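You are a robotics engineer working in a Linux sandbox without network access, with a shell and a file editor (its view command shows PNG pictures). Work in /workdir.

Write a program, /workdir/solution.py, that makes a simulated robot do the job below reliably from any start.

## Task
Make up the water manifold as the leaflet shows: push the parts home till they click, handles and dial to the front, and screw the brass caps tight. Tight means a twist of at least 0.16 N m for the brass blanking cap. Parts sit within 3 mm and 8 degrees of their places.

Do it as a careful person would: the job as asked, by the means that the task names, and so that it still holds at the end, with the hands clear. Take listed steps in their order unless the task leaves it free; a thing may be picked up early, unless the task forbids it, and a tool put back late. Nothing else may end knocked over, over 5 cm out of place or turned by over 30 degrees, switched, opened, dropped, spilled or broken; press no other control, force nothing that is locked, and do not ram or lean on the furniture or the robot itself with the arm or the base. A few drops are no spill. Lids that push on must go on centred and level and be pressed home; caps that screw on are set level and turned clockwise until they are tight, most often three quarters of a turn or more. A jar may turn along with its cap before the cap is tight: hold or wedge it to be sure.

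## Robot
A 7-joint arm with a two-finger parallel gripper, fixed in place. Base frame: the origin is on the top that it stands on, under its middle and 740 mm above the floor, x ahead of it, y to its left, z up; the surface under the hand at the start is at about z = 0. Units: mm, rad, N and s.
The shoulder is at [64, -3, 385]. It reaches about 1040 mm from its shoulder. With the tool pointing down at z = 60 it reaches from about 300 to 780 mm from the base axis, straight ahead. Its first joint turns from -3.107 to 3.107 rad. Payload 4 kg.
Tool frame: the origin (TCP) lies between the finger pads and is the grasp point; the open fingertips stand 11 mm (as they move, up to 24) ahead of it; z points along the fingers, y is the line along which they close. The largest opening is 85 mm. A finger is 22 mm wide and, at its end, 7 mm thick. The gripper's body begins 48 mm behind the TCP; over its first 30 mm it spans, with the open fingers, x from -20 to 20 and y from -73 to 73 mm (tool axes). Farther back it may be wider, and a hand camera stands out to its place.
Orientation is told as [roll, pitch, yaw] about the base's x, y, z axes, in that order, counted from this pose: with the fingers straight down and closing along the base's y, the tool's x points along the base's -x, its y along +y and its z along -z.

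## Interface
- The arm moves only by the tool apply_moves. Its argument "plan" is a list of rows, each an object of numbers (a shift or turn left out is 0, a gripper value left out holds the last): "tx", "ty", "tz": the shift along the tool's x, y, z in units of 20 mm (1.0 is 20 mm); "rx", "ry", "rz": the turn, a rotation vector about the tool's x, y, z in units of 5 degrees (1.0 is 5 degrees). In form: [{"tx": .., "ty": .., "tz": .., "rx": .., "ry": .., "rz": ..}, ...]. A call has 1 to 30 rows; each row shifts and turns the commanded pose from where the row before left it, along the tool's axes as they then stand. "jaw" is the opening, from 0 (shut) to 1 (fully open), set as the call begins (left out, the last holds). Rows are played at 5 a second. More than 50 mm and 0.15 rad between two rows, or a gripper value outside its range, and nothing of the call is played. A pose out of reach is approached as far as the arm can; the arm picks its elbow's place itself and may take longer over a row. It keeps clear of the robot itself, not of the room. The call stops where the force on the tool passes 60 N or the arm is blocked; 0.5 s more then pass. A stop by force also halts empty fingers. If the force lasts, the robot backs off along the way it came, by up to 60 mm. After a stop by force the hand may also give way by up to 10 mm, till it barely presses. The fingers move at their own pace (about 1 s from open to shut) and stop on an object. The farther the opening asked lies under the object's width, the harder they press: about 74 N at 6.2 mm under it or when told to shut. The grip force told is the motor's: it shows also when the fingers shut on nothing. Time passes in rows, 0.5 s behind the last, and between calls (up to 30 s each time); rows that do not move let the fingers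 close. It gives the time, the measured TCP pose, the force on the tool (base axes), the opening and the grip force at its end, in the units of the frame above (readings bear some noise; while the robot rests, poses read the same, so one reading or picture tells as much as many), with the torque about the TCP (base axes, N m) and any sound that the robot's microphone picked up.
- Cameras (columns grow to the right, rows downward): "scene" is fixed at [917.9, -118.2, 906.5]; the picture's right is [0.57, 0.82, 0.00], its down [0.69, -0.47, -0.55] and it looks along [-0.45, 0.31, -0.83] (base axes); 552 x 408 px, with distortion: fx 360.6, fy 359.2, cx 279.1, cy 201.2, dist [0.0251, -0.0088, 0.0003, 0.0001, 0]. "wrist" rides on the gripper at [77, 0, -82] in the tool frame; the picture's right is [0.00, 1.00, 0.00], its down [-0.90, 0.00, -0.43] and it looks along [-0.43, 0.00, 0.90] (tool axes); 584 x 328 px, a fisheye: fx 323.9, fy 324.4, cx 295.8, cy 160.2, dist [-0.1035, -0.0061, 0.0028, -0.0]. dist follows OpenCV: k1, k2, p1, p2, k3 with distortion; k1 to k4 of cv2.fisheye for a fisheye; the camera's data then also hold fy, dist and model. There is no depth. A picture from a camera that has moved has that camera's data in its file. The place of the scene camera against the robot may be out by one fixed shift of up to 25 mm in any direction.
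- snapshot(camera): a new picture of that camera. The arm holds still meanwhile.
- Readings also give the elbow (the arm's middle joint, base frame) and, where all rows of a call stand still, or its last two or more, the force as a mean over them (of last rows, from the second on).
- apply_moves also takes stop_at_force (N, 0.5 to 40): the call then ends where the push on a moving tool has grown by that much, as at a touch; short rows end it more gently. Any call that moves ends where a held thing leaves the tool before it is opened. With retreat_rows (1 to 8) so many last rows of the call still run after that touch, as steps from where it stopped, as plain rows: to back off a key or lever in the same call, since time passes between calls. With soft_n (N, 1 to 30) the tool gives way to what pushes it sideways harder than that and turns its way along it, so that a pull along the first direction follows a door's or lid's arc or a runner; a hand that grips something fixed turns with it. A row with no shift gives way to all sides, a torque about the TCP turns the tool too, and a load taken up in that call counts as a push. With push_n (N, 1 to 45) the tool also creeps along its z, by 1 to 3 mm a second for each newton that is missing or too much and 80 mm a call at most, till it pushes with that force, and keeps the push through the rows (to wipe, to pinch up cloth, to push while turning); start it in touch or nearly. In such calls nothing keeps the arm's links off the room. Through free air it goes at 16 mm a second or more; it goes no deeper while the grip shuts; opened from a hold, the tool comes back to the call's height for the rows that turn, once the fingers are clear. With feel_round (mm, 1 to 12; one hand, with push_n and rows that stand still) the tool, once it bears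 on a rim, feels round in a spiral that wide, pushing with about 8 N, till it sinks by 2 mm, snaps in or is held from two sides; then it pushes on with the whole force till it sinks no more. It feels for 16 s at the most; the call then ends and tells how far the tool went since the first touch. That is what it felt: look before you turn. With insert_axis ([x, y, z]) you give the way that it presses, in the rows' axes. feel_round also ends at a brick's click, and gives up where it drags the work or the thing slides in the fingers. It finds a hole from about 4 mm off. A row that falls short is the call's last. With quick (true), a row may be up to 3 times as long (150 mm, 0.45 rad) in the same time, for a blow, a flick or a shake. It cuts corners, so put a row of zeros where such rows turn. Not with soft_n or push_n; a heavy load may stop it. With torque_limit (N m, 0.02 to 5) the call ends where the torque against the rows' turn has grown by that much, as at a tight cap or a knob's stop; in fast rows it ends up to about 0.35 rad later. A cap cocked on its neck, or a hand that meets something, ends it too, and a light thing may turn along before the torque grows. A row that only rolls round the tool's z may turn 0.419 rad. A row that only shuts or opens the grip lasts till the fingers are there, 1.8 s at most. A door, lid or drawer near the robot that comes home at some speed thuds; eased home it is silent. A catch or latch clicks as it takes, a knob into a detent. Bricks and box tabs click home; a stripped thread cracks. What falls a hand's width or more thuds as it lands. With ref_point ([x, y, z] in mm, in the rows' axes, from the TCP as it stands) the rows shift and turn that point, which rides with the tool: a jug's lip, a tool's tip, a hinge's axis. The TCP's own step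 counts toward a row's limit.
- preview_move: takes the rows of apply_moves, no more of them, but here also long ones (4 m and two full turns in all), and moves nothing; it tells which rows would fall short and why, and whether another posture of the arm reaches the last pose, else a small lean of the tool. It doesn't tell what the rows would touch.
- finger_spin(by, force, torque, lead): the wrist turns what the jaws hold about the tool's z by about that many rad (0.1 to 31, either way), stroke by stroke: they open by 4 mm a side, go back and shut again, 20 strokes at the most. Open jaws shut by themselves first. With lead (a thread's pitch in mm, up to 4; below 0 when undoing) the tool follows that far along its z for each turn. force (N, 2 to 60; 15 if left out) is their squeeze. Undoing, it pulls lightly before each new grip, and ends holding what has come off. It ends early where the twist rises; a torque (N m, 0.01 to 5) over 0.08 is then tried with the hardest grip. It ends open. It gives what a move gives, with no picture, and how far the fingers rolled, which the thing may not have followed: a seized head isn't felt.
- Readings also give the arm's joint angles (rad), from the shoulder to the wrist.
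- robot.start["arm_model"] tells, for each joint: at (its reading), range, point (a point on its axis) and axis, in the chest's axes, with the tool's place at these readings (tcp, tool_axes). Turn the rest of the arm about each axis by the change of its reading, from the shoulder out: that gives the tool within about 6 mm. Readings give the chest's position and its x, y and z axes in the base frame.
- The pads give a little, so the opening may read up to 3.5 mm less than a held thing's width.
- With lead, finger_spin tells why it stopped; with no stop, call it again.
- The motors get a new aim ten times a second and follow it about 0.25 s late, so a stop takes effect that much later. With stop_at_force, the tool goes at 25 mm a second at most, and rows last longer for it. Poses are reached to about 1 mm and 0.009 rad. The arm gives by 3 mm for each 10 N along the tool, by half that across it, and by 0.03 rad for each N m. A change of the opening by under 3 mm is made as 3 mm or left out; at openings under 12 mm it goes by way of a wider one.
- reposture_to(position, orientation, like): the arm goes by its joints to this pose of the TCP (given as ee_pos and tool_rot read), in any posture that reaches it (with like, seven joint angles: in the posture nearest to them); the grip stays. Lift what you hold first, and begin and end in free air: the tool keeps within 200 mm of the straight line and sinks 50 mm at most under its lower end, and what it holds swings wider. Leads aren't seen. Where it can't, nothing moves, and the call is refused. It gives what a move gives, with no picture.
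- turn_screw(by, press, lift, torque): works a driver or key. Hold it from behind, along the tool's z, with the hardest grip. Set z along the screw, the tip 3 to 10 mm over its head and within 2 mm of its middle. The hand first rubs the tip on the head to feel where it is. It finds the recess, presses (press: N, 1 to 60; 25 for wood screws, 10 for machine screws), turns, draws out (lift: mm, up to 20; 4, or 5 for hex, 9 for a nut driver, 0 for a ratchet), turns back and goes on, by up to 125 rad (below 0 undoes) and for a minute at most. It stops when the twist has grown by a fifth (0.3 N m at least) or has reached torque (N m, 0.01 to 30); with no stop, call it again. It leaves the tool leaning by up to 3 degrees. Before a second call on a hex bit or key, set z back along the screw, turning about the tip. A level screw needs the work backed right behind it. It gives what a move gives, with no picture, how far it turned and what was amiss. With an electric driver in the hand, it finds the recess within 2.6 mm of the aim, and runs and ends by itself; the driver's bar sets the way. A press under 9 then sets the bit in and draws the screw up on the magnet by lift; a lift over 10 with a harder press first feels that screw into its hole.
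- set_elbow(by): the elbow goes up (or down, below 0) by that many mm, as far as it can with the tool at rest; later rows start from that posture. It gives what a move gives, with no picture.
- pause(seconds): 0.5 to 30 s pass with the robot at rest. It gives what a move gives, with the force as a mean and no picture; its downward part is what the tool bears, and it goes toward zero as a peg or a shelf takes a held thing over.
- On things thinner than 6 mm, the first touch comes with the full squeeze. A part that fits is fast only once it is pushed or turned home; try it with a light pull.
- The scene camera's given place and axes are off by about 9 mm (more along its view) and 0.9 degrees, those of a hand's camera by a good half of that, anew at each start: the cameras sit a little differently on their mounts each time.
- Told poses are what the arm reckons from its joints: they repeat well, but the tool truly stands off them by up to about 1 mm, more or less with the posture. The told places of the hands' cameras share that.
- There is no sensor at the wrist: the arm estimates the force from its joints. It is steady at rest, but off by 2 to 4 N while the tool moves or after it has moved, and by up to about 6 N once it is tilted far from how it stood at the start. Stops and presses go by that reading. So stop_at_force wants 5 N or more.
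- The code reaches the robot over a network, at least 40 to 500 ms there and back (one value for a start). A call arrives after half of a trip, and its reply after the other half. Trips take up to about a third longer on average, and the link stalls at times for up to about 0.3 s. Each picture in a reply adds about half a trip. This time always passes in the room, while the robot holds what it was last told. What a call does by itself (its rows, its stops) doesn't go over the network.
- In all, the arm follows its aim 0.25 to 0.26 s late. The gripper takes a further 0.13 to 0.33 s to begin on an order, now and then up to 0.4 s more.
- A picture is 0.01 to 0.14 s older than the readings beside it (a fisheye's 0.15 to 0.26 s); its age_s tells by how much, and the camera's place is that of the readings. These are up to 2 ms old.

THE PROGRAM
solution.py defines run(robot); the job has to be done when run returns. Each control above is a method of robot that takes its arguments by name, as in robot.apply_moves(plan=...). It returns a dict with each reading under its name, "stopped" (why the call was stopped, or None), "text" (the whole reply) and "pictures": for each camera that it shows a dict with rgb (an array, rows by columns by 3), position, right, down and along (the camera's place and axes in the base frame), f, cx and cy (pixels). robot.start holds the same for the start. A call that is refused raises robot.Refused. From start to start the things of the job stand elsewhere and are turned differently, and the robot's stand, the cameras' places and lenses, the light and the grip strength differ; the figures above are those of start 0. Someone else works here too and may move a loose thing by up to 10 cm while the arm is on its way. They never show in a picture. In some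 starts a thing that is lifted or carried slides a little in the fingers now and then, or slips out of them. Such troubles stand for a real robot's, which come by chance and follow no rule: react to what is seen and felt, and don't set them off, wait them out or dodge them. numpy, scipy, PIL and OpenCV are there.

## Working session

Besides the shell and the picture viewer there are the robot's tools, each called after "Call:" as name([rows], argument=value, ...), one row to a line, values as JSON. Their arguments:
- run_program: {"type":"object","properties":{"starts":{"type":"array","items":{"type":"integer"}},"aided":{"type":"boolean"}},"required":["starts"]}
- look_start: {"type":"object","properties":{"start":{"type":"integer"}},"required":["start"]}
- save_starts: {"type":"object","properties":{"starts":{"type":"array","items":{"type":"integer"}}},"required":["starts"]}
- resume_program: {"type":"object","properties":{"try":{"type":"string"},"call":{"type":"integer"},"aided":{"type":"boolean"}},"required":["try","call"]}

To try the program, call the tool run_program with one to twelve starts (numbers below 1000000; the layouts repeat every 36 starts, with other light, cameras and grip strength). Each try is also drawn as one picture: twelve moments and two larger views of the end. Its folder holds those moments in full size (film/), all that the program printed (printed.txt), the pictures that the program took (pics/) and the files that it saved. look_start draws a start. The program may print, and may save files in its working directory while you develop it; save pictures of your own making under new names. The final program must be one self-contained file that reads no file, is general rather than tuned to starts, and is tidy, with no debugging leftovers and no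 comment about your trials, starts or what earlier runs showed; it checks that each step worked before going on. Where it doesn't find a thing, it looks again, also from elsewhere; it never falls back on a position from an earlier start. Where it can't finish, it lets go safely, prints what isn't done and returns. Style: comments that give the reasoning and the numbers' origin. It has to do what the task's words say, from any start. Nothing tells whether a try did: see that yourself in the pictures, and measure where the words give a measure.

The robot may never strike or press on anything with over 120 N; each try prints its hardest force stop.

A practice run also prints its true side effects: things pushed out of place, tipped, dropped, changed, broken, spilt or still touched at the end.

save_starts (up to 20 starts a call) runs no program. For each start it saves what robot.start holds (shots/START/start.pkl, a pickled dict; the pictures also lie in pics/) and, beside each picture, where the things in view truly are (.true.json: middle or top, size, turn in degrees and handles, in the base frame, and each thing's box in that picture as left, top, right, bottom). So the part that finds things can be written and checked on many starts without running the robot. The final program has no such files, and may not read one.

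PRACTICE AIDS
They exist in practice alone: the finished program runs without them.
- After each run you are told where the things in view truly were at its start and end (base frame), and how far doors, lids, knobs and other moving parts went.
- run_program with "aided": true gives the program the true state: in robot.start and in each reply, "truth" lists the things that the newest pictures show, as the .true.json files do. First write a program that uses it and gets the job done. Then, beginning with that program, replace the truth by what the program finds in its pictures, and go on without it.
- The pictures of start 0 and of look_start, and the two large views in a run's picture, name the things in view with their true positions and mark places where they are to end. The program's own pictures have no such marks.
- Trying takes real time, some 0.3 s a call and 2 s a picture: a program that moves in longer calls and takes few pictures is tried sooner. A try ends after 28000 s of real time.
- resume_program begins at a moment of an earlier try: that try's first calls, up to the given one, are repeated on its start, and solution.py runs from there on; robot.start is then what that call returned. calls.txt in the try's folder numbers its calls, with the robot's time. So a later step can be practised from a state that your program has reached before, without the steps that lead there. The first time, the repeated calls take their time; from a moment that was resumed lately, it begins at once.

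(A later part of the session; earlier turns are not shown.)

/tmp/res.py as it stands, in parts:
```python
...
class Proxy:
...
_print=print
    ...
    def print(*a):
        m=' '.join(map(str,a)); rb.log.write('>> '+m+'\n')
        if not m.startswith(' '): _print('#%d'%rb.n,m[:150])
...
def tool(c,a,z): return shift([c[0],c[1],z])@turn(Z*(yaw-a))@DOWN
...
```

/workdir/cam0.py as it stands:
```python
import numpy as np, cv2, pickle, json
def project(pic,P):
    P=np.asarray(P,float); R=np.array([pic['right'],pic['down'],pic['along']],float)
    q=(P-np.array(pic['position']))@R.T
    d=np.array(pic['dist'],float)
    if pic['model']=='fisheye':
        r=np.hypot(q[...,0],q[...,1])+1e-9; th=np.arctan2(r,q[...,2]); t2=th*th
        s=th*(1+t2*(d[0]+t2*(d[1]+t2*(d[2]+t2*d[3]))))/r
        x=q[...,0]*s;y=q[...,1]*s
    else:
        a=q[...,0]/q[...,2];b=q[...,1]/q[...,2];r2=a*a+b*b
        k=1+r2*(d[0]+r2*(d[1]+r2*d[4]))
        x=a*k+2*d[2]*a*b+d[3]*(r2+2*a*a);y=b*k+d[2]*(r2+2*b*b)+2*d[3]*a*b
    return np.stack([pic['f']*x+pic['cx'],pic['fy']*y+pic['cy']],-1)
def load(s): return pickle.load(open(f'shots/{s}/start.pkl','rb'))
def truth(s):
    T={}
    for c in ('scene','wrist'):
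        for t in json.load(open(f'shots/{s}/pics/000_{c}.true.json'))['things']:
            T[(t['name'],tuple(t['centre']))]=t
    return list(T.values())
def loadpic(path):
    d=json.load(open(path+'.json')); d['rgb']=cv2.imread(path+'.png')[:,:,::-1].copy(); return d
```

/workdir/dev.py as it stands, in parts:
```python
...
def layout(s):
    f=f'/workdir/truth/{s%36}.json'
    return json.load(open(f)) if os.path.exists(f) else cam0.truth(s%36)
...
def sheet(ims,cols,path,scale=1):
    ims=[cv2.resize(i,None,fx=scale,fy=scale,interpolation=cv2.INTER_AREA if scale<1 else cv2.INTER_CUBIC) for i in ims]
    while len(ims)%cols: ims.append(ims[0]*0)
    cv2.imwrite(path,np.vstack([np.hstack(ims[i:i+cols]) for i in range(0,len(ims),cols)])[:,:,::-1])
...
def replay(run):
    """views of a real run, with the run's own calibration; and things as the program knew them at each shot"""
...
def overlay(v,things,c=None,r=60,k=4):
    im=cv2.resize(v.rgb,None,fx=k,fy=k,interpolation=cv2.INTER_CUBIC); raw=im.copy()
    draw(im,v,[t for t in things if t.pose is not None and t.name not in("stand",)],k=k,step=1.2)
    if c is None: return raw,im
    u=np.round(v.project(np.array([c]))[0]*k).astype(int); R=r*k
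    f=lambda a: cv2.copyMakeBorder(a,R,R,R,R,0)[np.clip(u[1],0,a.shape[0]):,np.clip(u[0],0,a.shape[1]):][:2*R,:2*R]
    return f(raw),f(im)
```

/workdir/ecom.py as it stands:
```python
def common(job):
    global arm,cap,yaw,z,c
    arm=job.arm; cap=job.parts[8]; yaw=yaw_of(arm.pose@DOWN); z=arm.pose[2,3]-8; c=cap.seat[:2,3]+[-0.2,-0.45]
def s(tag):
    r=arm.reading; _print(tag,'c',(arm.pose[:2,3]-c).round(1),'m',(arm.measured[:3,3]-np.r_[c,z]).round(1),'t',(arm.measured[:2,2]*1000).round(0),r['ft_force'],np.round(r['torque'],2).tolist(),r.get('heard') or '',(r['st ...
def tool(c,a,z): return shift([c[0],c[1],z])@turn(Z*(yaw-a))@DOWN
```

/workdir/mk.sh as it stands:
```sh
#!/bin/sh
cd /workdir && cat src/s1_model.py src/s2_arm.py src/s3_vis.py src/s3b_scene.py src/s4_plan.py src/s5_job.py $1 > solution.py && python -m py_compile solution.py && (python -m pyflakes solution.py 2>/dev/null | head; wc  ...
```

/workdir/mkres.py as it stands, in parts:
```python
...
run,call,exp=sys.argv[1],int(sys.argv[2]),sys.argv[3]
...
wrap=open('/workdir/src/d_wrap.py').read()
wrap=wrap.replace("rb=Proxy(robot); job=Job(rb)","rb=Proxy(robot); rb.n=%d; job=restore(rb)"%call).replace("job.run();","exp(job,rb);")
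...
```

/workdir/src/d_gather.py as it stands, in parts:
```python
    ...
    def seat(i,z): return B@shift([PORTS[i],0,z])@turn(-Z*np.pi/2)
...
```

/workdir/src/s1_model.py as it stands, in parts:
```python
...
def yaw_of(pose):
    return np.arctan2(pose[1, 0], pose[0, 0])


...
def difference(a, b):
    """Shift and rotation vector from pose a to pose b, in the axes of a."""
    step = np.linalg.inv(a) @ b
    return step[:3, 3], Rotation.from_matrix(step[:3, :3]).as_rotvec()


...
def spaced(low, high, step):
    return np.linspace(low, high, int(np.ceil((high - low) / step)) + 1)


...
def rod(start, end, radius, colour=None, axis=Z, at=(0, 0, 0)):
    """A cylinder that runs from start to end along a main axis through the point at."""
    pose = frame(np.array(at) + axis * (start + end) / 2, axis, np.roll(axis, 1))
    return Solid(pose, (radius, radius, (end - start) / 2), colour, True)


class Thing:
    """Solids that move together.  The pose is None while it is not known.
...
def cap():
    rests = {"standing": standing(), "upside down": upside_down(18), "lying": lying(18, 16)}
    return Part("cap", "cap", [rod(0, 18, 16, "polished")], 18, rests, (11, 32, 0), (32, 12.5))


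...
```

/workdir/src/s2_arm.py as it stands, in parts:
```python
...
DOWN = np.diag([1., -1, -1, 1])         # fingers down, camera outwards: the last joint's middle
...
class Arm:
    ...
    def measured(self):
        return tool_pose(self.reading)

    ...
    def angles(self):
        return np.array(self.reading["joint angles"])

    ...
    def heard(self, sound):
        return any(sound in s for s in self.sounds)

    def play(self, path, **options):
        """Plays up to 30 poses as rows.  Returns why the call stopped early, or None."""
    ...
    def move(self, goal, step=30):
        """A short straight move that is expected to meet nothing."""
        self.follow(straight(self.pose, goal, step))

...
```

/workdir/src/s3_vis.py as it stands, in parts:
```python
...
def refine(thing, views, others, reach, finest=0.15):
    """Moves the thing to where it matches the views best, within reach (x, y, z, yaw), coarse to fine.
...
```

View /workdir/v/a.png

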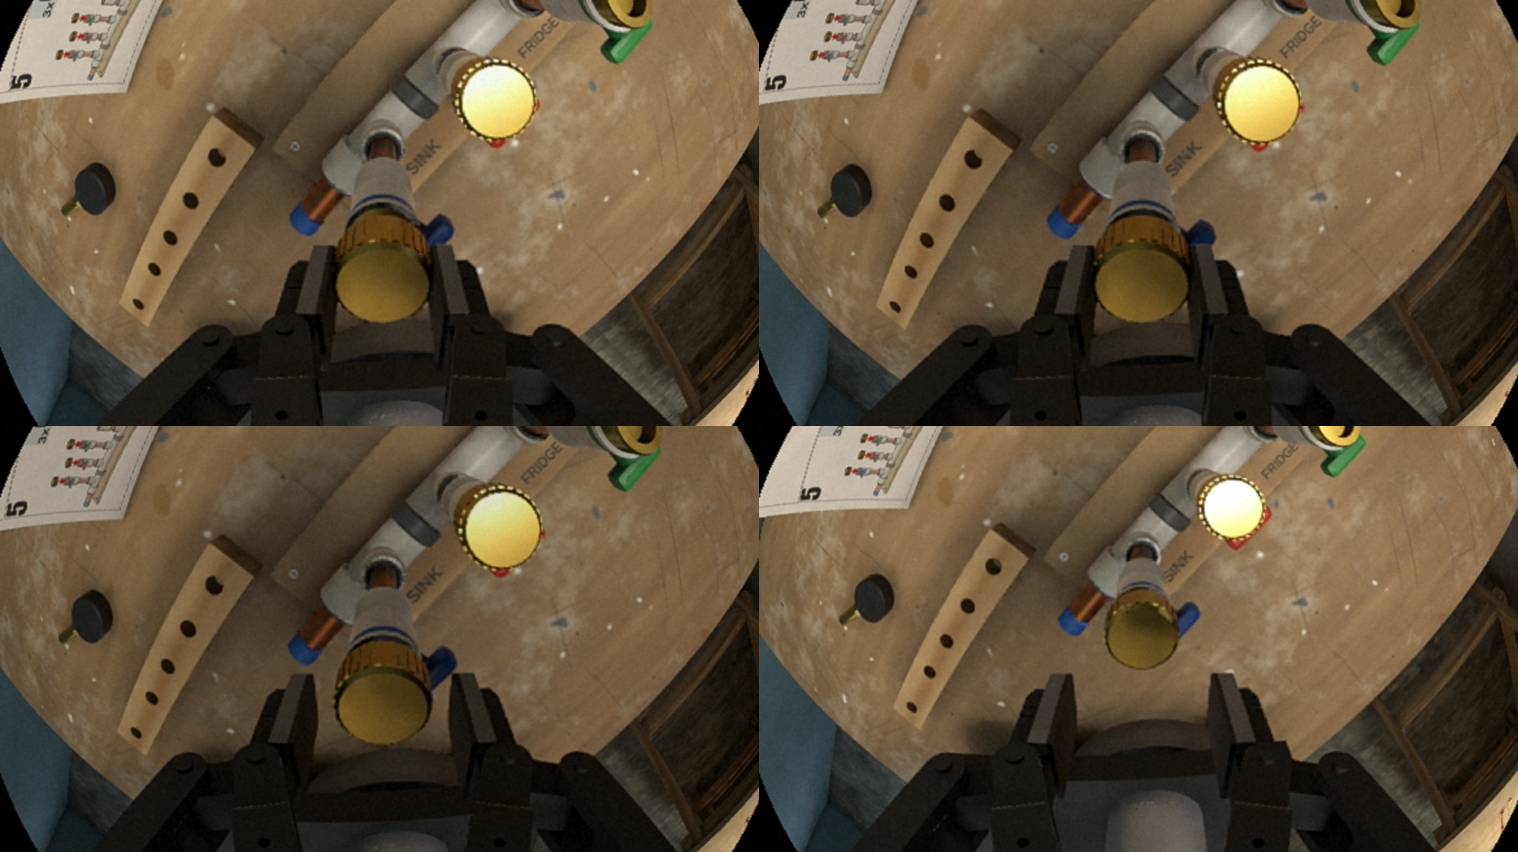

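```bash
cd /workdir && cat src/s3_vis.py
```

```text
# ---------------------------------------------------------------------------- pictures

# How each colour looks beside the bench's wood, which takes out exposure and colour cast.  A row
# is a share, then mean and spread of three log ratios: brightness, red to green, blue to green.
# The figures are the clusters that the things' pixels form in light, in shade and in glare.
COLOURS = {
    "bench": [(0.60, 0.0, 0.12, 0.0, 0.018, 0.0, 0.026), (0.20, -0.3, 0.3, 0.02, 0.022, -0.02, 0.035),
              (0.17, 0.13, 0.12, -0.04, 0.022, 0.06, 0.032), (0.02, -1.0, 0.5, 0.0, 0.05, 0.0, 0.07)],
    "white": [(0.8, 0.42, 0.18, -0.17, 0.03, 0.24, 0.036), (0.2, -0.1, 0.28, -0.11, 0.05, 0.16, 0.06)],
    "dial": [(1.0, 0.2, 0.3, -0.17, 0.03, 0.24, 0.04)],
    "dark": [(0.8, -0.55, 0.42, -0.17, 0.032, 0.25, 0.038), (0.2, -1.4, 0.35, -0.05, 0.07, 0.08, 0.1)],
    "brass": [(0.5, -0.4, 0.4, 0.03, 0.055, -0.41, 0.09), (0.45, -0.9, 0.35, 0.17, 0.07, -0.68, 0.17),
              (0.05, 0.4, 0.15, -0.08, 0.06, -0.4, 0.12)],
    "polished": [(0.45, -0.4, 0.4, 0.03, 0.055, -0.41, 0.09), (0.35, -0.9, 0.35, 0.17, 0.07, -0.68, 0.17),
                 (0.2, 0.55, 0.13, -0.15, 0.06, -0.08, 0.22)],
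    "copper": [(0.45, -0.8, 0.25, 0.53, 0.07, -0.52, 0.13), (0.4, -0.65, 0.35, 0.35, 0.1, -0.27, 0.12),
               (0.15, -2.1, 0.4, 0.66, 0.22, 0.0, 0.25)],
    "blue": [(0.6, -0.35, 0.3, -0.6, 0.12, 0.78, 0.09), (0.4, -0.3, 0.45, -0.36, 0.1, 0.6, 0.11)],
    "red": [(0.5, -0.85, 0.35, 0.9, 0.16, 0.07, 0.1), (0.5, -0.2, 0.3, 0.47, 0.22, 0.19, 0.06)],
    "green": [(0.65, -0.75, 0.35, -0.76, 0.15, -0.29, 0.1), (0.35, -0.2, 0.3, -0.5, 0.14, -0.05, 0.11)],
}
ANY_COLOUR = 0.06       # density of a colour that is none of these
# A colour only has to be likelier than the bench, since white in shade may look like dark in glare.
# But the gauge's dial has to be told from its back.
RIVALS = {"bench": [], "dial": ["bench", "dark"]}


def log_colours(rgb):
    """Brightness and the two colour ratios; 8 counts are added to calm the noise in the dark."""
    logs = np.log(rgb.astype(np.float32) + 8)
    return np.stack([logs.mean(-1), logs[..., 0] - logs[..., 1], logs[..., 2] - logs[..., 1]], -1)


def colour_evidence(rgb, wood):
    """For each colour an image that runs from -1 (surely not) to 1 (surely so)."""
    logs = log_colours(cv2.GaussianBlur(rgb.astype(np.float32), (0, 0), 0.6))
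    # The exposure changes from picture to picture, so the wood's brightness is read from each.
    is_wood = np.abs(logs[..., 1:] - wood).max(-1) < 0.06
    level = np.median(logs[is_wood, 0]) if is_wood.mean() > 0.05 else np.log(150)
    grain = (1.2 * np.exp(-logs[..., :1])) ** 2
    logs -= np.r_[level, wood].astype(np.float32)
    density = {}
    for colour, rows in COLOURS.items():
        density[colour] = 0
        for share, *figures in rows:
            variance = np.float32(figures[1::2]) ** 2 + grain
            exponent = ((logs - np.float32(figures[0::2])) ** 2 / variance).sum(-1)
            density[colour] += share * np.exp(-exponent / 2) / np.sqrt((2 * np.pi) ** 3 * variance.prod(-1))
    evidence = {}
    for colour, own in density.items():
        other = ANY_COLOUR + sum(density[rival] for rival in RIVALS.get(colour, ["bench"]))
        evidence[colour] = ((own - other) / (own + other)).astype(np.float32)
    return evidence


def edge_tensor(rgb):
    """Products of the colour gradients (xx, xy, yy) over the local brightness."""
    image = cv2.GaussianBlur(rgb.astype(np.float32), (0, 0), 0.7)
    light = cv2.GaussianBlur(image.mean(-1), (0, 0), 5)[..., None] + 25
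    # Shadows and highlights change the brightness alone, so a change of hue counts for more.
    image = 2.5 * image - 1.9 * image.mean(-1, keepdims=True)
    gx, gy = (cv2.Scharr(image, -1, *order) / (32 * light) for order in ((1, 0), (0, 1)))
    return np.dstack([(gx * gx).sum(-1), (gx * gy).sum(-1), (gy * gy).sum(-1)])


def told_pose(picture):
    """The camera's pose as the robot tells it: x to the right, y down, z along the view."""
    return frame(picture["position"], picture["along"], np.array(picture["right"], float))


class View:
    """A picture of the wrist camera.  The camera's mount is shared, so a calibration reaches all views."""

    def __init__(self, picture, camera, width):
        self.camera, self.told = camera, told_pose(picture)
        self.rgb = np.asarray(picture["rgb"])
        self.usable = camera.image_circle.copy()
        hand = hand_points(width)
        for side in (1, -1):
            finger = carry(np.linalg.inv(camera.in_tool @ camera.mount), hand[(hand[:, 2] > -60) & (side * hand[:, 1] > 0)])
            hull = cv2.convexHull(camera.pixels(finger).round().astype(np.int32))
            cv2.fillConvexPoly(self.usable, hull, 0)
            cv2.polylines(self.usable, [hull], True, 0, 21)

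    def evidence(self):
        return {colour: image * self.usable for colour, image in colour_evidence(self.rgb, self.camera.wood).items()}

    def edges(self):
        return edge_tensor(self.rgb) * self.usable[..., None]

    @property
    def pose(self):
        return self.told @ self.camera.mount

    @property
    def eye(self):
        return self.pose[:3, 3]

    def project(self, points):
        return self.camera.pixels(carry(np.linalg.inv(self.pose), points))

    def sample(self, image, points):
        """The image's values where the points show, and 0 outside of the picture."""
        pixels = self.project(points).astype(np.float32)
        table = np.resize(pixels, (pixels.size // 2048 + 1, 1024, 2))       # remap wants short rows
        values = cv2.remap(image, table, None, cv2.INTER_LINEAR).reshape(-1, *image.shape[2:])
        return values[:pixels.size // 2].reshape(pixels.shape[:-1] + image.shape[2:])

    def uncovered(self, thing, grow):
        """A mask of the pixels on which the thing does not show."""
        rays = self.camera.rays[::2, ::2] @ self.pose[:3, :3].T
        free = np.isinf(thing.entry(self.eye, rays.reshape(-1, 3), grow))
        return cv2.resize(np.float32(free).reshape(rays.shape[:2]), self.usable.shape[::-1])

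    def shows(self, points, hiders, rim=0):
        """Which points lie in the usable part of the picture, rim pixels from its edge, and are not hidden."""
        usable = cv2.erode(self.usable, np.ones((2 * rim + 1,) * 2, np.uint8), borderValue=0)
        return (self.sample(usable, points) > 0.9) & in_sight(points, self.eye, hiders)


class Camera:
    """The wrist camera.  mount is its true pose relative to the told one, wood the bench's hue."""

    def __init__(self, arm):
        picture = arm.reading["pictures"]["wrist"]
        self.arm, self.mount, self.wood = arm, np.eye(4), None
        self.in_tool = np.linalg.inv(arm.measured) @ told_pose(picture)
        self.focus, self.centre = np.array([picture["f"], picture["fy"]]), np.array([picture["cx"], picture["cy"]])
        self.bend = np.r_[np.array(picture["dist"])[::-1], 1]
        offsets = (np.dstack(np.indices(np.shape(picture["rgb"])[:2])[::-1]) - self.centre + 1e-6) / self.focus
        radius, angles = np.linalg.norm(offsets, axis=-1), np.linspace(0, 1.35, 300)
        angle = np.interp(radius, angles * np.polyval(self.bend, angles ** 2), angles)
        self.rays = np.dstack([unit(offsets) * np.sin(angle)[..., None], np.cos(angle)])
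        # The lens lights the picture up to 0.88 focal lengths from its middle.
        self.image_circle = (radius < 0.86).astype(np.float32)
        self.image_circle[[0, -1]] = 0

    def pixels(self, points):
        """Pixels of points in the camera's frame, by OpenCV's fisheye model."""
        off_axis = np.hypot(points[..., 0], points[..., 1]) + 1e-9
        angle = np.minimum(np.arctan2(off_axis, points[..., 2]), 1.35)
        return points[..., :2] * (angle * np.polyval(self.bend, angle ** 2) / off_axis)[..., None] * self.focus + self.centre

    def shoot(self):
        # A picture is up to 0.26 s old, so the arm has to have stood still for that long.
        self.arm.call("pause", seconds=0.5)
        return View(self.arm.robot.snapshot(camera="wrist")["pictures"]["wrist"], self, self.arm.width)

    def learn_wood(self, views):
        """Of all that shows in pictures from above, the wood is the only large thing that is warm in hue."""
        logs = np.concatenate([log_colours(view.rgb[view.usable > 0]) for view in views])
        hues = logs[logs[:, 0] > np.median(logs[:, 0]) - 0.2, 1:]
        warmth = hues[:, 0] - hues[:, 1]
        self.wood = np.median(hues[warmth > np.percentile(warmth, 70)], axis=0)
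        for reach in (0.12, 0.08, 0.08):
            self.wood = np.median(hues[np.abs(hues - self.wood).max(-1) < reach], axis=0)

    def viewpoints(self, target, distance, sight, spin):
        """Tool poses that aim the camera at the target, the nearest to the wished sight and spin first."""
        to_tool, options = np.linalg.inv(self.in_tool), []
        around = frame(target, sight, X + 0.01 * Y)
        for off, side in [(0, 0)] + list(itertools.product((15, 30, 45), range(0, 360, 45))):
            for roll in range(0, 360, 20):
                pose = around @ turn(Z * side * DEG) @ turn(X * off * DEG) @ turn(Z * (roll - side) * DEG)
                tool = pose @ shift(-Z * distance) @ to_tool
                cost = strain(tool) + 3 * off * DEG + 2 * max(0, lean_of(tool) - 30 * DEG)
                if cost < np.inf:
                    options.append((cost + 0.8 * abs(to_polar(tool)[5] - spin), tool))
        for _, tool in sorted(options, key=lambda option: option[0]):
            if (self.arm.clearance([tool], OPEN)[0] >= 20 and carry(tool, hand_points(OPEN))[:, 2].min() > 20
                    and in_sight(target[None], (tool @ self.in_tool)[:3, 3], self.arm.obstacles(), slack=50)[0]):
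                yield tool

    def look(self, target, distance, sight=-Z, spin=None):
        """Takes a picture of the target from about this distance."""
        if spin is None:
            spin = np.clip(to_polar(self.arm.pose)[5], -1.5, 1.5)
        for tool in itertools.islice(self.viewpoints(np.array(target, float), distance, sight, spin), 0, 36, 3):
            try:
                self.arm.go(tool, OPEN)
            except NoWay:
                continue
            return self.shoot()
        raise NoWay("no place from which to look")


# ---------------------------------------------------------------------------- matching models

def cast(thing, eye, step):
    """Points on the thing as an eye in its frame sees it, by colour; "bench" is a halo round it."""
    across = frame(thing.bounds.pose[:3, 3], thing.bounds.pose[:3, 3] - eye, X + 0.1 * Y + 0.01 * Z)
    corners = carry(np.linalg.inv(across) @ thing.bounds.pose, lattice(*zip(-thing.bounds.half, thing.bounds.half)))
    distance = np.linalg.norm(across[:3, 3] - eye)
    reach = np.abs(corners[:, :2] * distance / np.maximum(distance + corners[:, 2:], distance / 3)).max(0) + 12
    rays = unit(carry(across, lattice(*(np.arange(step / 2 - r, r, step) for r in reach), [0])) - eye)
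    depths = np.array([solid.entry(eye, rays) for solid in thing.solids])
    depth, colours = depths.min(0), np.array([solid.colour or "" for solid in thing.solids])[depths.argmin(0)]
    inner, outer = (np.min([s.entry(eye, rays, grow) for s in thing.solids if s.colour in COLOURS], axis=0)
                    for grow in (3, 9))
    halo = np.isinf(inner) & np.isfinite(outer)
    faces = {"bench": eye + rays[halo] * (outer[halo, None] + 9)}
    for colour in sorted(set(colours[np.isfinite(depth)]) & set(COLOURS)):
        hit = np.isfinite(depth) & (colours == colour)
        faces[colour] = eye + rays[hit] * depth[hit, None]
    return faces


class Sketch:
    """How a thing would show in a view: coloured points on its faces and points on its outline."""

    def __init__(self, thing, view, others):
        self.view, pose = view, thing.pose
        eye = carry(np.linalg.inv(pose), view.eye[None])[0]
        pixel = np.linalg.norm(thing.middle - view.eye) / view.camera.focus[0]
        step = max(pixel, np.sqrt(np.prod(np.sort(thing.bounds.half)[1:]) / 250))

        faces = cast(thing, eye, step)
        whole = sum(len(points) for colour, points in faces.items() if colour != "bench")
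        self.faces = {colour: points[view.shows(carry(pose, points), others)] for colour, points in faces.items()}
        self.halo = self.faces.pop("bench")
        self.count = sum(map(len, self.faces.values()))
        self.share = self.count / max(whole, 1)
        self.area = self.count * (step / pixel) ** 2            # in pixels
        points, tangents = map(np.concatenate, zip(*(s.outline(eye, 1.5 * step) for s in thing.solids if s.colour)))
        seen = view.shows(carry(pose, points), others + [thing]) & (thing.distance(points) > -0.1)
        self.outline = points[seen]
        along = view.project(carry(pose, self.outline + tangents[seen])) - view.project(carry(pose, self.outline))
        self.length = np.linalg.norm(along, axis=1) + 1e-9
        ny, nx = along.T / self.length * [[-1], [1]]
        self.across = np.c_[nx * nx, 2 * nx * ny, ny * ny]

    def colour_match(self, poses):
        """From -1 to 1: how well the picture's colours bear out the thing at each of the poses."""
        view = self.view
        total = sum(view.sample(view.evidence[c], carry(poses, p)).sum(-1) for c, p in self.faces.items())
        return total / max(self.count, 1)

    def verdict(self, pose):
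        """The colour match, held down where one of the thing's main colours is lacking."""
        each = [self.view.sample(self.view.evidence[c], carry(pose, p)).mean()
                for c, p in self.faces.items() if len(p) > self.count / 8]
        return min(self.colour_match(pose), min(each) + 0.8)

    def halo_match(self, poses):
        return self.view.sample(self.view.evidence["bench"], carry(poses, self.halo)).sum(-1) / max(len(self.halo), 1)

    def edge_match(self, poses):
        """From 0 to about 1: how well the picture's edges follow the outline."""
        tensor = self.view.sample(self.view.edges, carry(poses, self.outline))
        across = np.maximum((tensor * self.across).sum(-1), 0)
        strength = np.log1p(across / (0.002 + tensor[..., 0] + tensor[..., 2] - across).clip(0.002)) / 3
        return strength @ self.length / max(self.length.sum(), 1e-9)

    def match(self, poses):
        return self.colour_match(poses) + 0.3 * self.halo_match(poses) + self.edge_match(poses)


def refine(thing, views, others, reach, finest=0.15):
    """Moves the thing to where it matches the views best, within reach (x, y, z, yaw), coarse to fine.

    Returns the colour match and the edge match there; a view counts by the area that it shows.
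    """
    step = np.array(reach, float) / 2
    for level in itertools.count():
        if level in (0, 2):
            sketches = [s for s in (Sketch(thing, view, others) for view in views) if s.count > 8 and s.share > 0.25]
            if not sketches:
                return -1, 0
            weights = np.array([s.area for s in sketches]) / sum(s.area for s in sketches)
        offsets = lattice(*(np.arange(-2, 3) * s if s else [0] for s in step))
        turns = {a: shift(thing.middle) @ turn(Z * a) @ shift(-thing.middle) @ thing.pose for a in set(offsets[:, 3])}
        poses = np.array([turns[a] for a in offsets[:, 3]])
        poses[:, :3, 3] += offsets[:, :3]
        scores = weights @ [s.match(poses) for s in sketches]
        thing.pose = poses[np.argmax(scores - 1e-6 * np.abs(offsets).sum(1))]
        if step[:3].max() <= finest:
            return weights @ [(s.verdict(thing.pose), s.edge_match(thing.pose)) for s in sketches]
        step /= 2


class Chart:
    """Maps that pool several views, leaving out where known things show.

    They cover a level rectangle, given by two corners in the frame of a pose, with cells step apart.
    """

    def __init__(self, views, known, pose, corners, step):
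        self.views, self.pose, self.step = views, pose, step
        self.axes = [np.arange(corners[0][i], corners[1][i], step) for i in (0, 1)]
        self.masks, self.tables = [view.usable for view in views], {}
        for thing in known:
            self.cover(thing)

    def cover(self, thing):
        self.masks = [mask * view.uncovered(thing, 4) for mask, view in zip(self.masks, self.views)]

    def covers(self, point):
        local = carry(np.linalg.inv(self.pose), point[None])[0]
        return all(axis[0] < local[i] < axis[-1] for i, axis in enumerate(self.axes))

    def evidence(self, colour, height):
        """The map of a colour's evidence at a height; near and steep views count the most."""
        if height not in self.tables:
            grid = carry(self.pose, lattice(*self.axes, [height])).reshape(len(self.axes[0]), -1, 3)
            self.tables[height] = [(view.project(grid).astype(np.float32),
                                    np.float32(400 * view.eye[2] / np.linalg.norm(grid - view.eye, axis=-1) ** 2) ** 2)
                                   for view in self.views]
        total, weight = 0, 0.02
        for view, mask, (pixels, trust) in zip(self.views, self.masks, self.tables[height]):
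            total += trust * cv2.remap(view.evidence[colour] * mask, pixels, None, cv2.INTER_LINEAR)
            weight += trust * cv2.remap(mask, pixels, None, cv2.INTER_LINEAR)
        return total / weight

    def search(self, thing, rest):
        """Scores and poses of the three best matches of the thing in this way of resting."""
        faces = cast(thing, carry(np.linalg.inv(rest), 3000 * Z[None])[0], self.step / 2)
        # A colour counts by the root of its area, so that a small handle tells the valves apart.
        inside = sum(np.sqrt(len(points)) for colour, points in faces.items() if colour != "bench")
        # The thing is cut into level layers of one colour; each is slid over the map for its height.
        layers = []
        for colour, points in faces.items():
            points = carry(rest, points)
            levels = points[:, 2] // 40
            for level in set(levels):
                layer = points[levels == level]
                weight = 0.7 / len(points) if colour == "bench" else 1 / (inside * np.sqrt(len(points)))
                layers.append((weight * self.evidence(colour, round(layer[:, 2].mean() / 5) * 5), layer))
        reach = int(max(np.linalg.norm(layer[:, :2], axis=1).max() for _, layer in layers) / self.step) + 1
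        cells = (np.arange(-reach, reach + 2) - 0.5) * self.step
        yaws, scores = spaced(0, 2 * np.pi, 2 / reach)[1:], []
        for yaw in yaws:
            kernels = [np.histogram2d(*carry(turn(Z * yaw), layer)[:, :2].T, cells)[0] for _, layer in layers]
            scores.append(sum(cv2.filter2D(image, -1, kernel, borderType=cv2.BORDER_CONSTANT)
                              for (image, _), kernel in zip(layers, kernels)))
        best, found = np.max(scores, axis=0), []
        for _ in range(3):
            i, j = np.unravel_index(best.argmax(), best.shape)
            yaw = yaws[np.argmax([image[i, j] for image in scores])]
            found.append((best[i, j], self.pose @ on_bench(self.axes[0][i], self.axes[1][j], yaw) @ rest))
            cv2.circle(best, (int(j), int(i)), reach // 2, -9, -1)
        return found


def calibrate(camera, board, close, far):
    """Finds the camera's mount and the manifold's pose from where the ports' mouths show in the views.

    Close views that differ by the tool's spin tell the mount's side shift, the ports' known
    spacing tells its depth, and the far views its tilt.  Returns the misfit in pixels.
    """
    mouths = np.array([(x, 0, PORT_MOUTH) for x in PORTS], float)
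    for views, reach in ((close, (24, 24, 24, 0.06)), (close + far, (4, 4, 0, 0.02))):
        sightings = []
        for view in views:
            seen = Thing("manifold", board.solids, board.pose)
            refine(seen, [view], [], reach, finest=1)
            for mouth in mouths:
                one = Thing("port", port(mouth[0]), seen.pose)
                _, edge = refine(one, [view], [], (2, 2, 0, 0), finest=0.1)
                if edge > 0.3 and view.shows(carry(one.pose, mouth[None]), [], rim=15)[0]:
                    sightings.append((view, mouth, view.project(carry(one.pose, mouth[None]))[0]))

        def misfits(values):
            camera.mount = shift(values[:3]) @ turn(values[3:6] / 1000)
            board.pose = on_bench(values[6], values[7], values[8] / 1000)
            errors = [view.project(carry(board.pose, mouth[None]))[0] - pixel for view, mouth, pixel in sightings]
            # The mount is off by some 6 mm and 8 mrad; that weak prior steadies the solution.
            return np.r_[np.ravel(errors), values[:6] / (20, 20, 30, 15, 15, 15)]

        if len(sightings) < 8:
            return np.inf
        guess = np.r_[np.zeros(6), board.pose[:2, 3], 1000 * yaw_of(board.pose)]
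        errors = misfits(least_squares(misfits, guess, loss="soft_l1", f_scale=0.7).x)[:-6]
    return np.sqrt(np.mean(errors ** 2))
```

```bash
cd /workdir && export OMP_NUM_THREADS=1 OPENBLAS_NUM_THREADS=1 && cat > t40.py <<'EOF'
from dev import *
ims=[]
for run in ('033_start50','033_start36','033_start38','033_start46','033_start39'):
    d,cam,views,world=replay(run)
    T=[x for x in layout(int(run[-2:])) if 'cap' in x['name']]
    seen=0
    for i,v in enumerate(views):
        if v.label.startswith('pick') and views[i-1].label.startswith('inspect'):
            W=world(i); tool=v.told@np.linalg.inv(cam.in_tool); p=tool[:3,3]+tool[:3,2]*110
            t=min([t for t in W[4:] if t.pose is not None],key=lambda t:np.linalg.norm(t.middle-p))
            if t.kind!='cap' or seen>1: continue
            tr=min(T,key=lambda x:np.linalg.norm(x['centre']-t.middle))['centre']
            if np.linalg.norm(tr-t.middle)>6: continue
            seen+=1
            o=[x for x in W if x.pose is not None and x is not t]
            a=Thing('c',t.solids,t.pose); r=refine(a,[v],o,(4,4,0,0),0.1)
            print(run,i,'est-true',(t.middle-tr)[:2],'hover-true',(a.middle-tr)[:2],np.round(r,2),'eye',(views[i-1].eye-t.middle),(v.eye-t.middle))
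            if len(ims)<12: ims+=[overlay(views[i-1],[t],t.middle,36,5)[1],overlay(v,[t],t.middle,36,5)[1]]
sheet(ims,4,'/workdir/v/a.png')
EOF
python t40.py
```

```text
033_start50 40 est-true [ 3.1  -0.42] hover-true [1.1  0.08] [0.74 0.5 ] eye [ -5.12   1.64 229.4 ] [ 76.47 -21.77 199.98]
033_start50 43 est-true [-0.82  1.88] hover-true [0.62 0.44] [0.8  0.66] eye [ -1.67   0.43 228.31] [ 77.11 -20.6  198.98]
033_start36 35 est-true [ 2.07 -2.  ] hover-true [ 2.07 -0.69] [0.89 0.63] eye [ -2.28  -5.75 202.18] [ 12.55  15.46 186.97]
033_start38 43 est-true [ 0.86 -0.53] hover-true [-1.39  0.16] [0.75 0.6 ] eye [ -3.95   4.14 218.33] [117.11 -32.66 163.19]
033_start38 48 est-true [-1.61  0.39] hover-true [ 0.33 -0.24] [0.85 0.65] eye [ 54.72   5.12 212.68] [  77.37 -138.7   129.9 ]
033_start46 36 est-true [0.73 0.46] hover-true [-0.46  1.08] [0.76 0.5 ] eye [ -1.39   4.39 218.73] [ 82.8  -86.48 165.18]
033_start39 40 est-true [-0.36  1.28] hover-true [1.95 2.65] [0.73 0.52] eye [ 43.55  42.8  218.56] [119.16 116.26 131.75]
```

View /workdir/v/a.png

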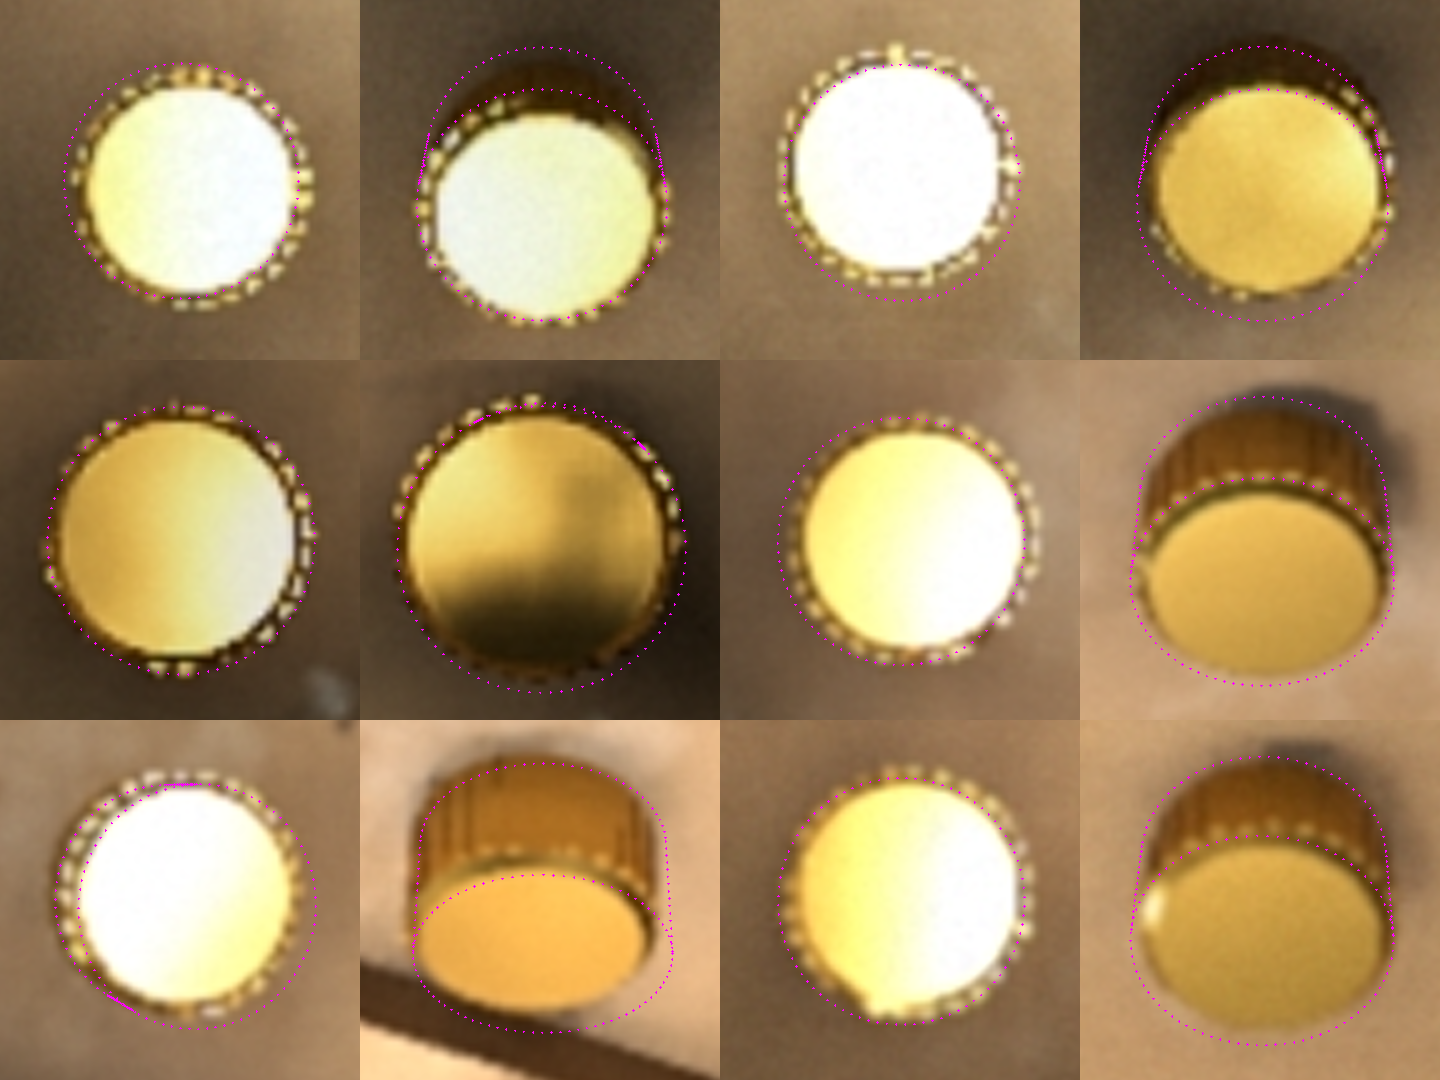

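```bash
cd /workdir && export OMP_NUM_THREADS=1 OPENBLAS_NUM_THREADS=1 && cat > t41.py <<'EOF'
from dev import *
cases=[]
for run in ('033_start50','033_start36','033_start38','033_start46','033_start39'):
    d,cam,views,world=replay(run)
    T=[x for x in layout(int(run[-2:])) if 'cap' in x['name']]
    seen=0
    for i,v in enumerate(views):
        if v.label.startswith('pick') and views[i-1].label.startswith('inspect'):
            W=world(i); tool=v.told@np.linalg.inv(cam.in_tool); p=tool[:3,3]+tool[:3,2]*110
            t=min([t for t in W[4:] if t.pose is not None],key=lambda t:np.linalg.norm(t.middle-p))
            if t.kind!='cap' or seen>1: continue
            tr=min(T,key=lambda x:np.linalg.norm(x['centre']-t.middle))['centre']
            if np.linalg.norm(tr-t.middle)>6: continue
            seen+=1; cases.append((views[i-1],v,t.pose,np.array(tr)))
def ev(solids,show=False):
    E=[];S=[];ims=[]
    for a,b,pose,tr in cases:
        e=[]
        for v in (a,b):
            t=Thing('c',solids,pose); S.append(refine(t,[v],[],(6,6,0,0),0.15)); e.append((t.pose[:3,3]-tr)[:2]); ims.append(overlay(v,[t],t.middle,36,5)[1])
        E.append(e)
    E=np.array(E)
    if show: print(E.reshape(-1,4)); sheet(ims[:12],4,'/workdir/v/a.png')
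    return np.mean(S,0).round(2),np.sqrt((E**2).sum(-1).mean(0)).round(2),np.sqrt(((E[:,0]-E[:,1])**2).sum(-1).mean()).round(2)
for rt in (13.2,13.6,14):
  for rb,hb in ((15.3,16),(15.8,15.5)):
    print(rt,rb,hb,ev([rod(0,hb,rb,'polished'),rod(hb,18,rt,'polished')]))
  print(rt,'only top edge',ev([rod(0,17,15.5,'polished'),rod(17.9,18,rt,'polished')]))
EOF
python t41.py
```

```text
13.2 15.3 16 (array([0.88, 0.72]), array([1.25, 1.28]), np.float64(0.88))
13.2 15.8 15.5 (array([0.85, 0.68]), array([1.49, 1.23]), np.float64(0.92))
13.2 only top edge (array([0.85, 0.72]), array([1.3 , 1.52]), np.float64(1.02))
13.6 15.3 16 (array([0.88, 0.75]), array([1.22, 1.38]), np.float64(0.87))
13.6 15.8 15.5 (array([0.85, 0.71]), array([1.27, 1.24]), np.float64(0.71))
13.6 only top edge (array([0.85, 0.78]), array([1.3 , 1.56]), np.float64(0.95))
14 15.3 16 (array([0.88, 0.75]), array([1.16, 1.5 ]), np.float64(1.1))
14 15.8 15.5 (array([0.85, 0.71]), array([1.36, 1.23]), np.float64(0.93))
14 only top edge (array([0.85, 0.78]), array([1.29, 1.55]), np.float64(0.94))
```

```bash
cd /workdir && cat ecom.py > e8.py; cat >> e8.py <<'EOF'
def exp(job,rb):
    global c,z
    common(job)
    S=1.5; tot=0
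    def grip(tag):
        global c
        arm.grip(29); y=arm.pose[:2,1]; c=c+0.6*y*((arm.measured[:2,3]-c)@y)
    arm.move(tool(c,S,z)); grip('a'); arm.grip(40)
    for k in range(18):
        arm.move(tool(c,0,z)); grip('g')
        t=arm.reading['t']
        if k<2 or tot>19:
            stop=arm.call("finger_spin",by=S,force=15,torque=.3,lead=2); arm.opening=arm.width
            tot+=arm.reading['fingers rolled']; arm.pose=tool(c,arm.reading['fingers rolled'],z-arm.reading['fingers rolled']/np.pi)
            s('fs %.1f dt %.1f w %.0f yaw %.2f'%(tot,arm.reading['t']-t,arm.width,wrap(yaw_of(arm.measured@DOWN)-yaw_of(arm.pose@DOWN))))
            if k==0 or stop: _print(arm.reading['text'][-330:])
            if stop: break
        else:
            arm.play([tool(c,a,z-a/np.pi) for a in spaced(0,S,0.15)[1:]],torque_limit=0.3); tot+=S; s('own %.1f dt %.1f'%(tot,arm.reading['t']-t))
            y=arm.pose[:2,1]; c=c+0.4*y*((arm.measured[:2,3]-c)@y)
            arm.grip(40)
        if arm.heard('pop'): return
    arm.pose=arm.measured; arm.move(tool(c,0,z)); arm.grip(0); s('hard')
    for a in (0.03,0.06,0.09,0.12,0.16,0.2): arm.play([tool(c,a,z)]*2); s('%.2f %.3f'%(a,wrap(yaw-yaw_of(arm.measured@DOWN))))
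    arm.grip(40); s('open')
EOF
python mkres.py 033_start36 306 e8.py
```

```text
CompletedProcess(args=['/workdir/mk.sh', '/tmp/res.py'], returncode=0, stdout='1859 solution.py\n', stderr='')
```

Call:
resume_program(try="runs/033_start36", call=306)

```text
start 36: the program ran to its end; ended at 886 s after 69 calls; force stops 0; side effects: none; picture: runs/043_start36/film.png
truly, at the start (base frame, mm): long copper pipe middle [80.0, 298.0, 54.0], turned 0.0 degrees; short copper pipe middle [224.0, 298.0, 39.0], turned 0.0 degrees; long copper pipe middle [128.0, 298.0, 54.0], turned 0.0 degrees; short copper pipe middle [176.0, 298.0, 39.0], turned 0.0 degrees; blue service valve middle [865.0, 140.0, 14.0], turned 128.0 degrees; red service valve middle [595.0, 397.0, 14.0], turned 78.0 degrees; green service valve middle [640.0, 94.0, 14.0], turned 176.0 degrees; brass blanking cap middle [621.0, 214.0, 9.0], turned 72.0 degrees; brass blanking cap middle [715.0, 202.0, 9.0], turned -107.0 degrees; brass blanking cap middle [736.0, 292.0, 9.0], turned -119.0 degrees; straight coupler middle [315.0, 359.0, 13.0], turned 130.0 degrees; test gauge middle [179.0, 182.0, 12.0], turned -95.0 degrees; manifold leaflet middle [322.0, 519.0, 133.0], turned -7.0 degrees
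truly, at the end (base frame, mm): long copper pipe middle [321.0, 213.0, 97.0], turned -50.0 degrees; short copper pipe middle [519.0, 213.0, 82.0], turned -36.0 degrees; long copper pipe middle [453.0, 213.0, 97.0], turned -54.0 degrees; short copper pipe middle [387.0, 213.0, 82.0], turned -10.0 degrees; blue service valve middle [321.0, 206.0, 153.0], turned 0.0 degrees; red service valve middle [387.0, 206.0, 123.0], turned 0.0 degrees; green service valve middle [453.0, 206.0, 153.0], turned 0.0 degrees; brass blanking cap middle [621.0, 214.0, 9.0], turned 72.0 degrees; brass blanking cap middle [715.0, 202.0, 9.0], turned -107.0 degrees; brass blanking cap middle [387.0, 213.0, 154.0], turned 74.0 degrees; straight coupler middle [519.0, 213.0, 117.0], turned 91.0 degrees; test gauge middle [179.0, 182.0, 12.0], turned -95.0 degrees; manifold leaflet middle [322.0, 519.0, 133.0], turned -7.0 degrees
0]]
fingers rolled: 1.501
strokes: 2
fs 3.0 dt 8.1 w 48 yaw -0.00 c [0. 0.] m [-0.4 -0.2 -1.5] t [ 4. -1.] [-0.5, 1.1, 0.8] [-0.22, 0.08, 0.2]  
own 4.5 dt 3.0 c [0. 0.] m [ 0.5  0.2 -1.9] t [7. 2.] [2.4, 2.7, 0.4] [-0.33, 0.1, 0.17]  
own 6.0 dt 2.9 c [0. 0.] m [ 0.1  0.1 -1.9] t [2. 3.] [-1.4, 1.5, 1.3] [-0.17, -0.1, 0.1]  
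own 7.5 dt 3.7 c [0. 0.] m [-0.  -0.2 -1.9] t [1. 3.] [-1.4, 0.3, 0.9] [-0.04, -0.27, 0.09]  
own 9.0 dt 3.0 c [0. 0.] m [ 0.2  0.2 -2. ] t [2. 1.] [-2.2, 1.9, 1.3] [-0.29, -0.32, 0.13]  
own 10.5 dt 2.9 c [0. 0.] m [ 0.1  0.1 -2. ] t [-1. -4.] [0.4, 0.2, 1.6] [-0.07, 0.1, 0.21]  
own 12.0 dt 2.9 c [0. 0.] m [-0.  -0.  -1.9] t [-1. -3.] [-1.6, 1.1, -0.6] [-0.18, -0.13, 0.22]  
own 13.5 dt 3.0 c [0. 0.] m [ 0.6  0.1 -1.7] t [7. 0.] [2.5, 3.2, 0.1] [-0.31, -0.02, 0.11]  
own 15.0 dt 2.9 c [0. 0.] m [-0.1  0.2 -1.5] t [ 4. -2.] [0.2, 0.6, 0.5] [-0.05, 0.05, 0.2]  
own 16.5 dt 4.1 c [0. 0.] m [ 0.3  0.2 -1.5] t [6. 4.] [2.9, 3.5, 0.3] [-0.18, -0.03, 0.2]  
own 18.0 dt 2.9 c [0. 0.] m [ 0.5  0.1 -1.4] t [5. 6.] [1.8, 2.9, 0.8] [-0.35, -0.13, 0.21]  
own 19.5 dt 3.0 c [0. 0.] m [ 0.  -0.  -1.8] t [ 4. -1.] [-2.1, 0.6, 0.6] [-0.16, -0.19, 0.18]  
fs 21.0 dt 7.8 w 47 yaw 0.01 c [0. 0.] m [ 0.1  0.2 -1.9] t [3. 1.] [-0.6, -1.0, 2.0] [0.15, -0.08, 0.03]  
fs 21.7 dt 15.0 w 47 yaw 0.42 c [0. 0.] m [ 0.1  0.3 -1.5] t [5. 2.] [-1.3, 0.8, -0.4] [-0.17, -0.15, 0.11]  the twist at the wrist rose to the torqu
, 0.11]
gripper_width: 46.8
grasp_force: 0.1
joint angles: [0.391, 0.565, -0.255, 2.014, 0.251, 0.586, 0.726]
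elbow: [270.0, 80.0, 741.1]
chest position: [0.1, -0.0, 384.8]
chest axes: [[1.0, 0.0, 0.0], [0.0, 1.0, 0.0], [0.0, 0.0, 1.0]]
fingers rolled: 0.716
strokes: 2
stopped: the twist at the wrist rose to the torque asked for
hard c [0. 0.] m [-0.1  0.1  0. ] t [ 3. -2.] [-0.3, 1.4, 1.2] [-0.27, 0.01, 0.12]  
0.03 0.014 c [0. 0.] m [-0.1  0.1  0. ] t [ 3. -2.] [0.5, 0.8, 0.8] [-0.23, 0.07, 0.59]  
0.06 0.039 c [0. 0.] m [-0.1  0.8 -0.1] t [ 3. -3.] [0.0, 1.4, 0.9] [-0.21, -0.01, 0.67]  
0.09 0.076 c [0. 0.] m [0.1 0.1 0.1] t [ 0. -2.] [-0.7, 0.5, 0.8] [-0.18, 0.01, 0.59]  
0.12 0.107 c [0. 0.] m [0.  0.3 0. ] t [ 0. -2.] [-0.3, 0.6, 1.0] [-0.18, 0.03, 0.54]  
0.16 0.144 c [0. 0.] m [0.  0.4 0. ] t [ 0. -2.] [0.2, 0.6, 1.6] [-0.09, 0.08, 0.45]  
0.20 0.192 c [0. 0.] m [0.1 0.1 0. ] t [ 0. -1.] [-0.2, 0.0, 1.4] [-0.15, 0.0, 0.33]  
open c [0. 0.] m [ 0.1  0.2 -0.1] t [-2. -2.] [-0.3, 0.4, 1.2] [-0.11, -0.01, 0.13]  
#374 DONE t=886 cpu=1 pics=0
```

```bash
cd /workdir && cat ecom.py > e9.py; cat >> e9.py <<'EOF'
def exp(job,rb):
    global c,z
    common(job)
    S=2.5; tot=0
    def roll(goal):
        q=arm.angles.copy(); q[6]-=difference(arm.measured,goal)[1][2]
        rot=Rotation.from_matrix(goal[:3,:3]@np.diag([-1.,1,-1])).as_euler('xyz')
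        arm.call('reposture_to',position=goal[:3,3].tolist(),orientation=rot.tolist(),like=q.tolist()); arm.pose=goal
    def grip(tag):
        global c
        arm.grip(29); y=arm.pose[:2,1]; c=c+0.5*y*((arm.measured[:2,3]-c)@y)
    arm.move(tool(c,0,z)); roll(tool(c,1.57,z)); grip('a'); s('a'); arm.grip(40)
    for k in range(8):
        roll(tool(c,0,z)); grip('g'); s('  grip'); q0=arm.angles
        t=arm.reading['t']
        roll(tool(c,S,z-S/np.pi)); tot+=S; s('own %.1f dt %.1f'%(tot,arm.reading['t']-t)); _print('      ',(arm.angles-q0).round(3),(c-cap.seat[:2,3]).round(2))
        arm.grip(40)
        if arm.heard('pop'): return
EOF
python mkres.py 033_start36 306 e9.py
```

```text
CompletedProcess(args=['/workdir/mk.sh', '/tmp/res.py'], returncode=0, stdout='1852 solution.py\n', stderr='')
```

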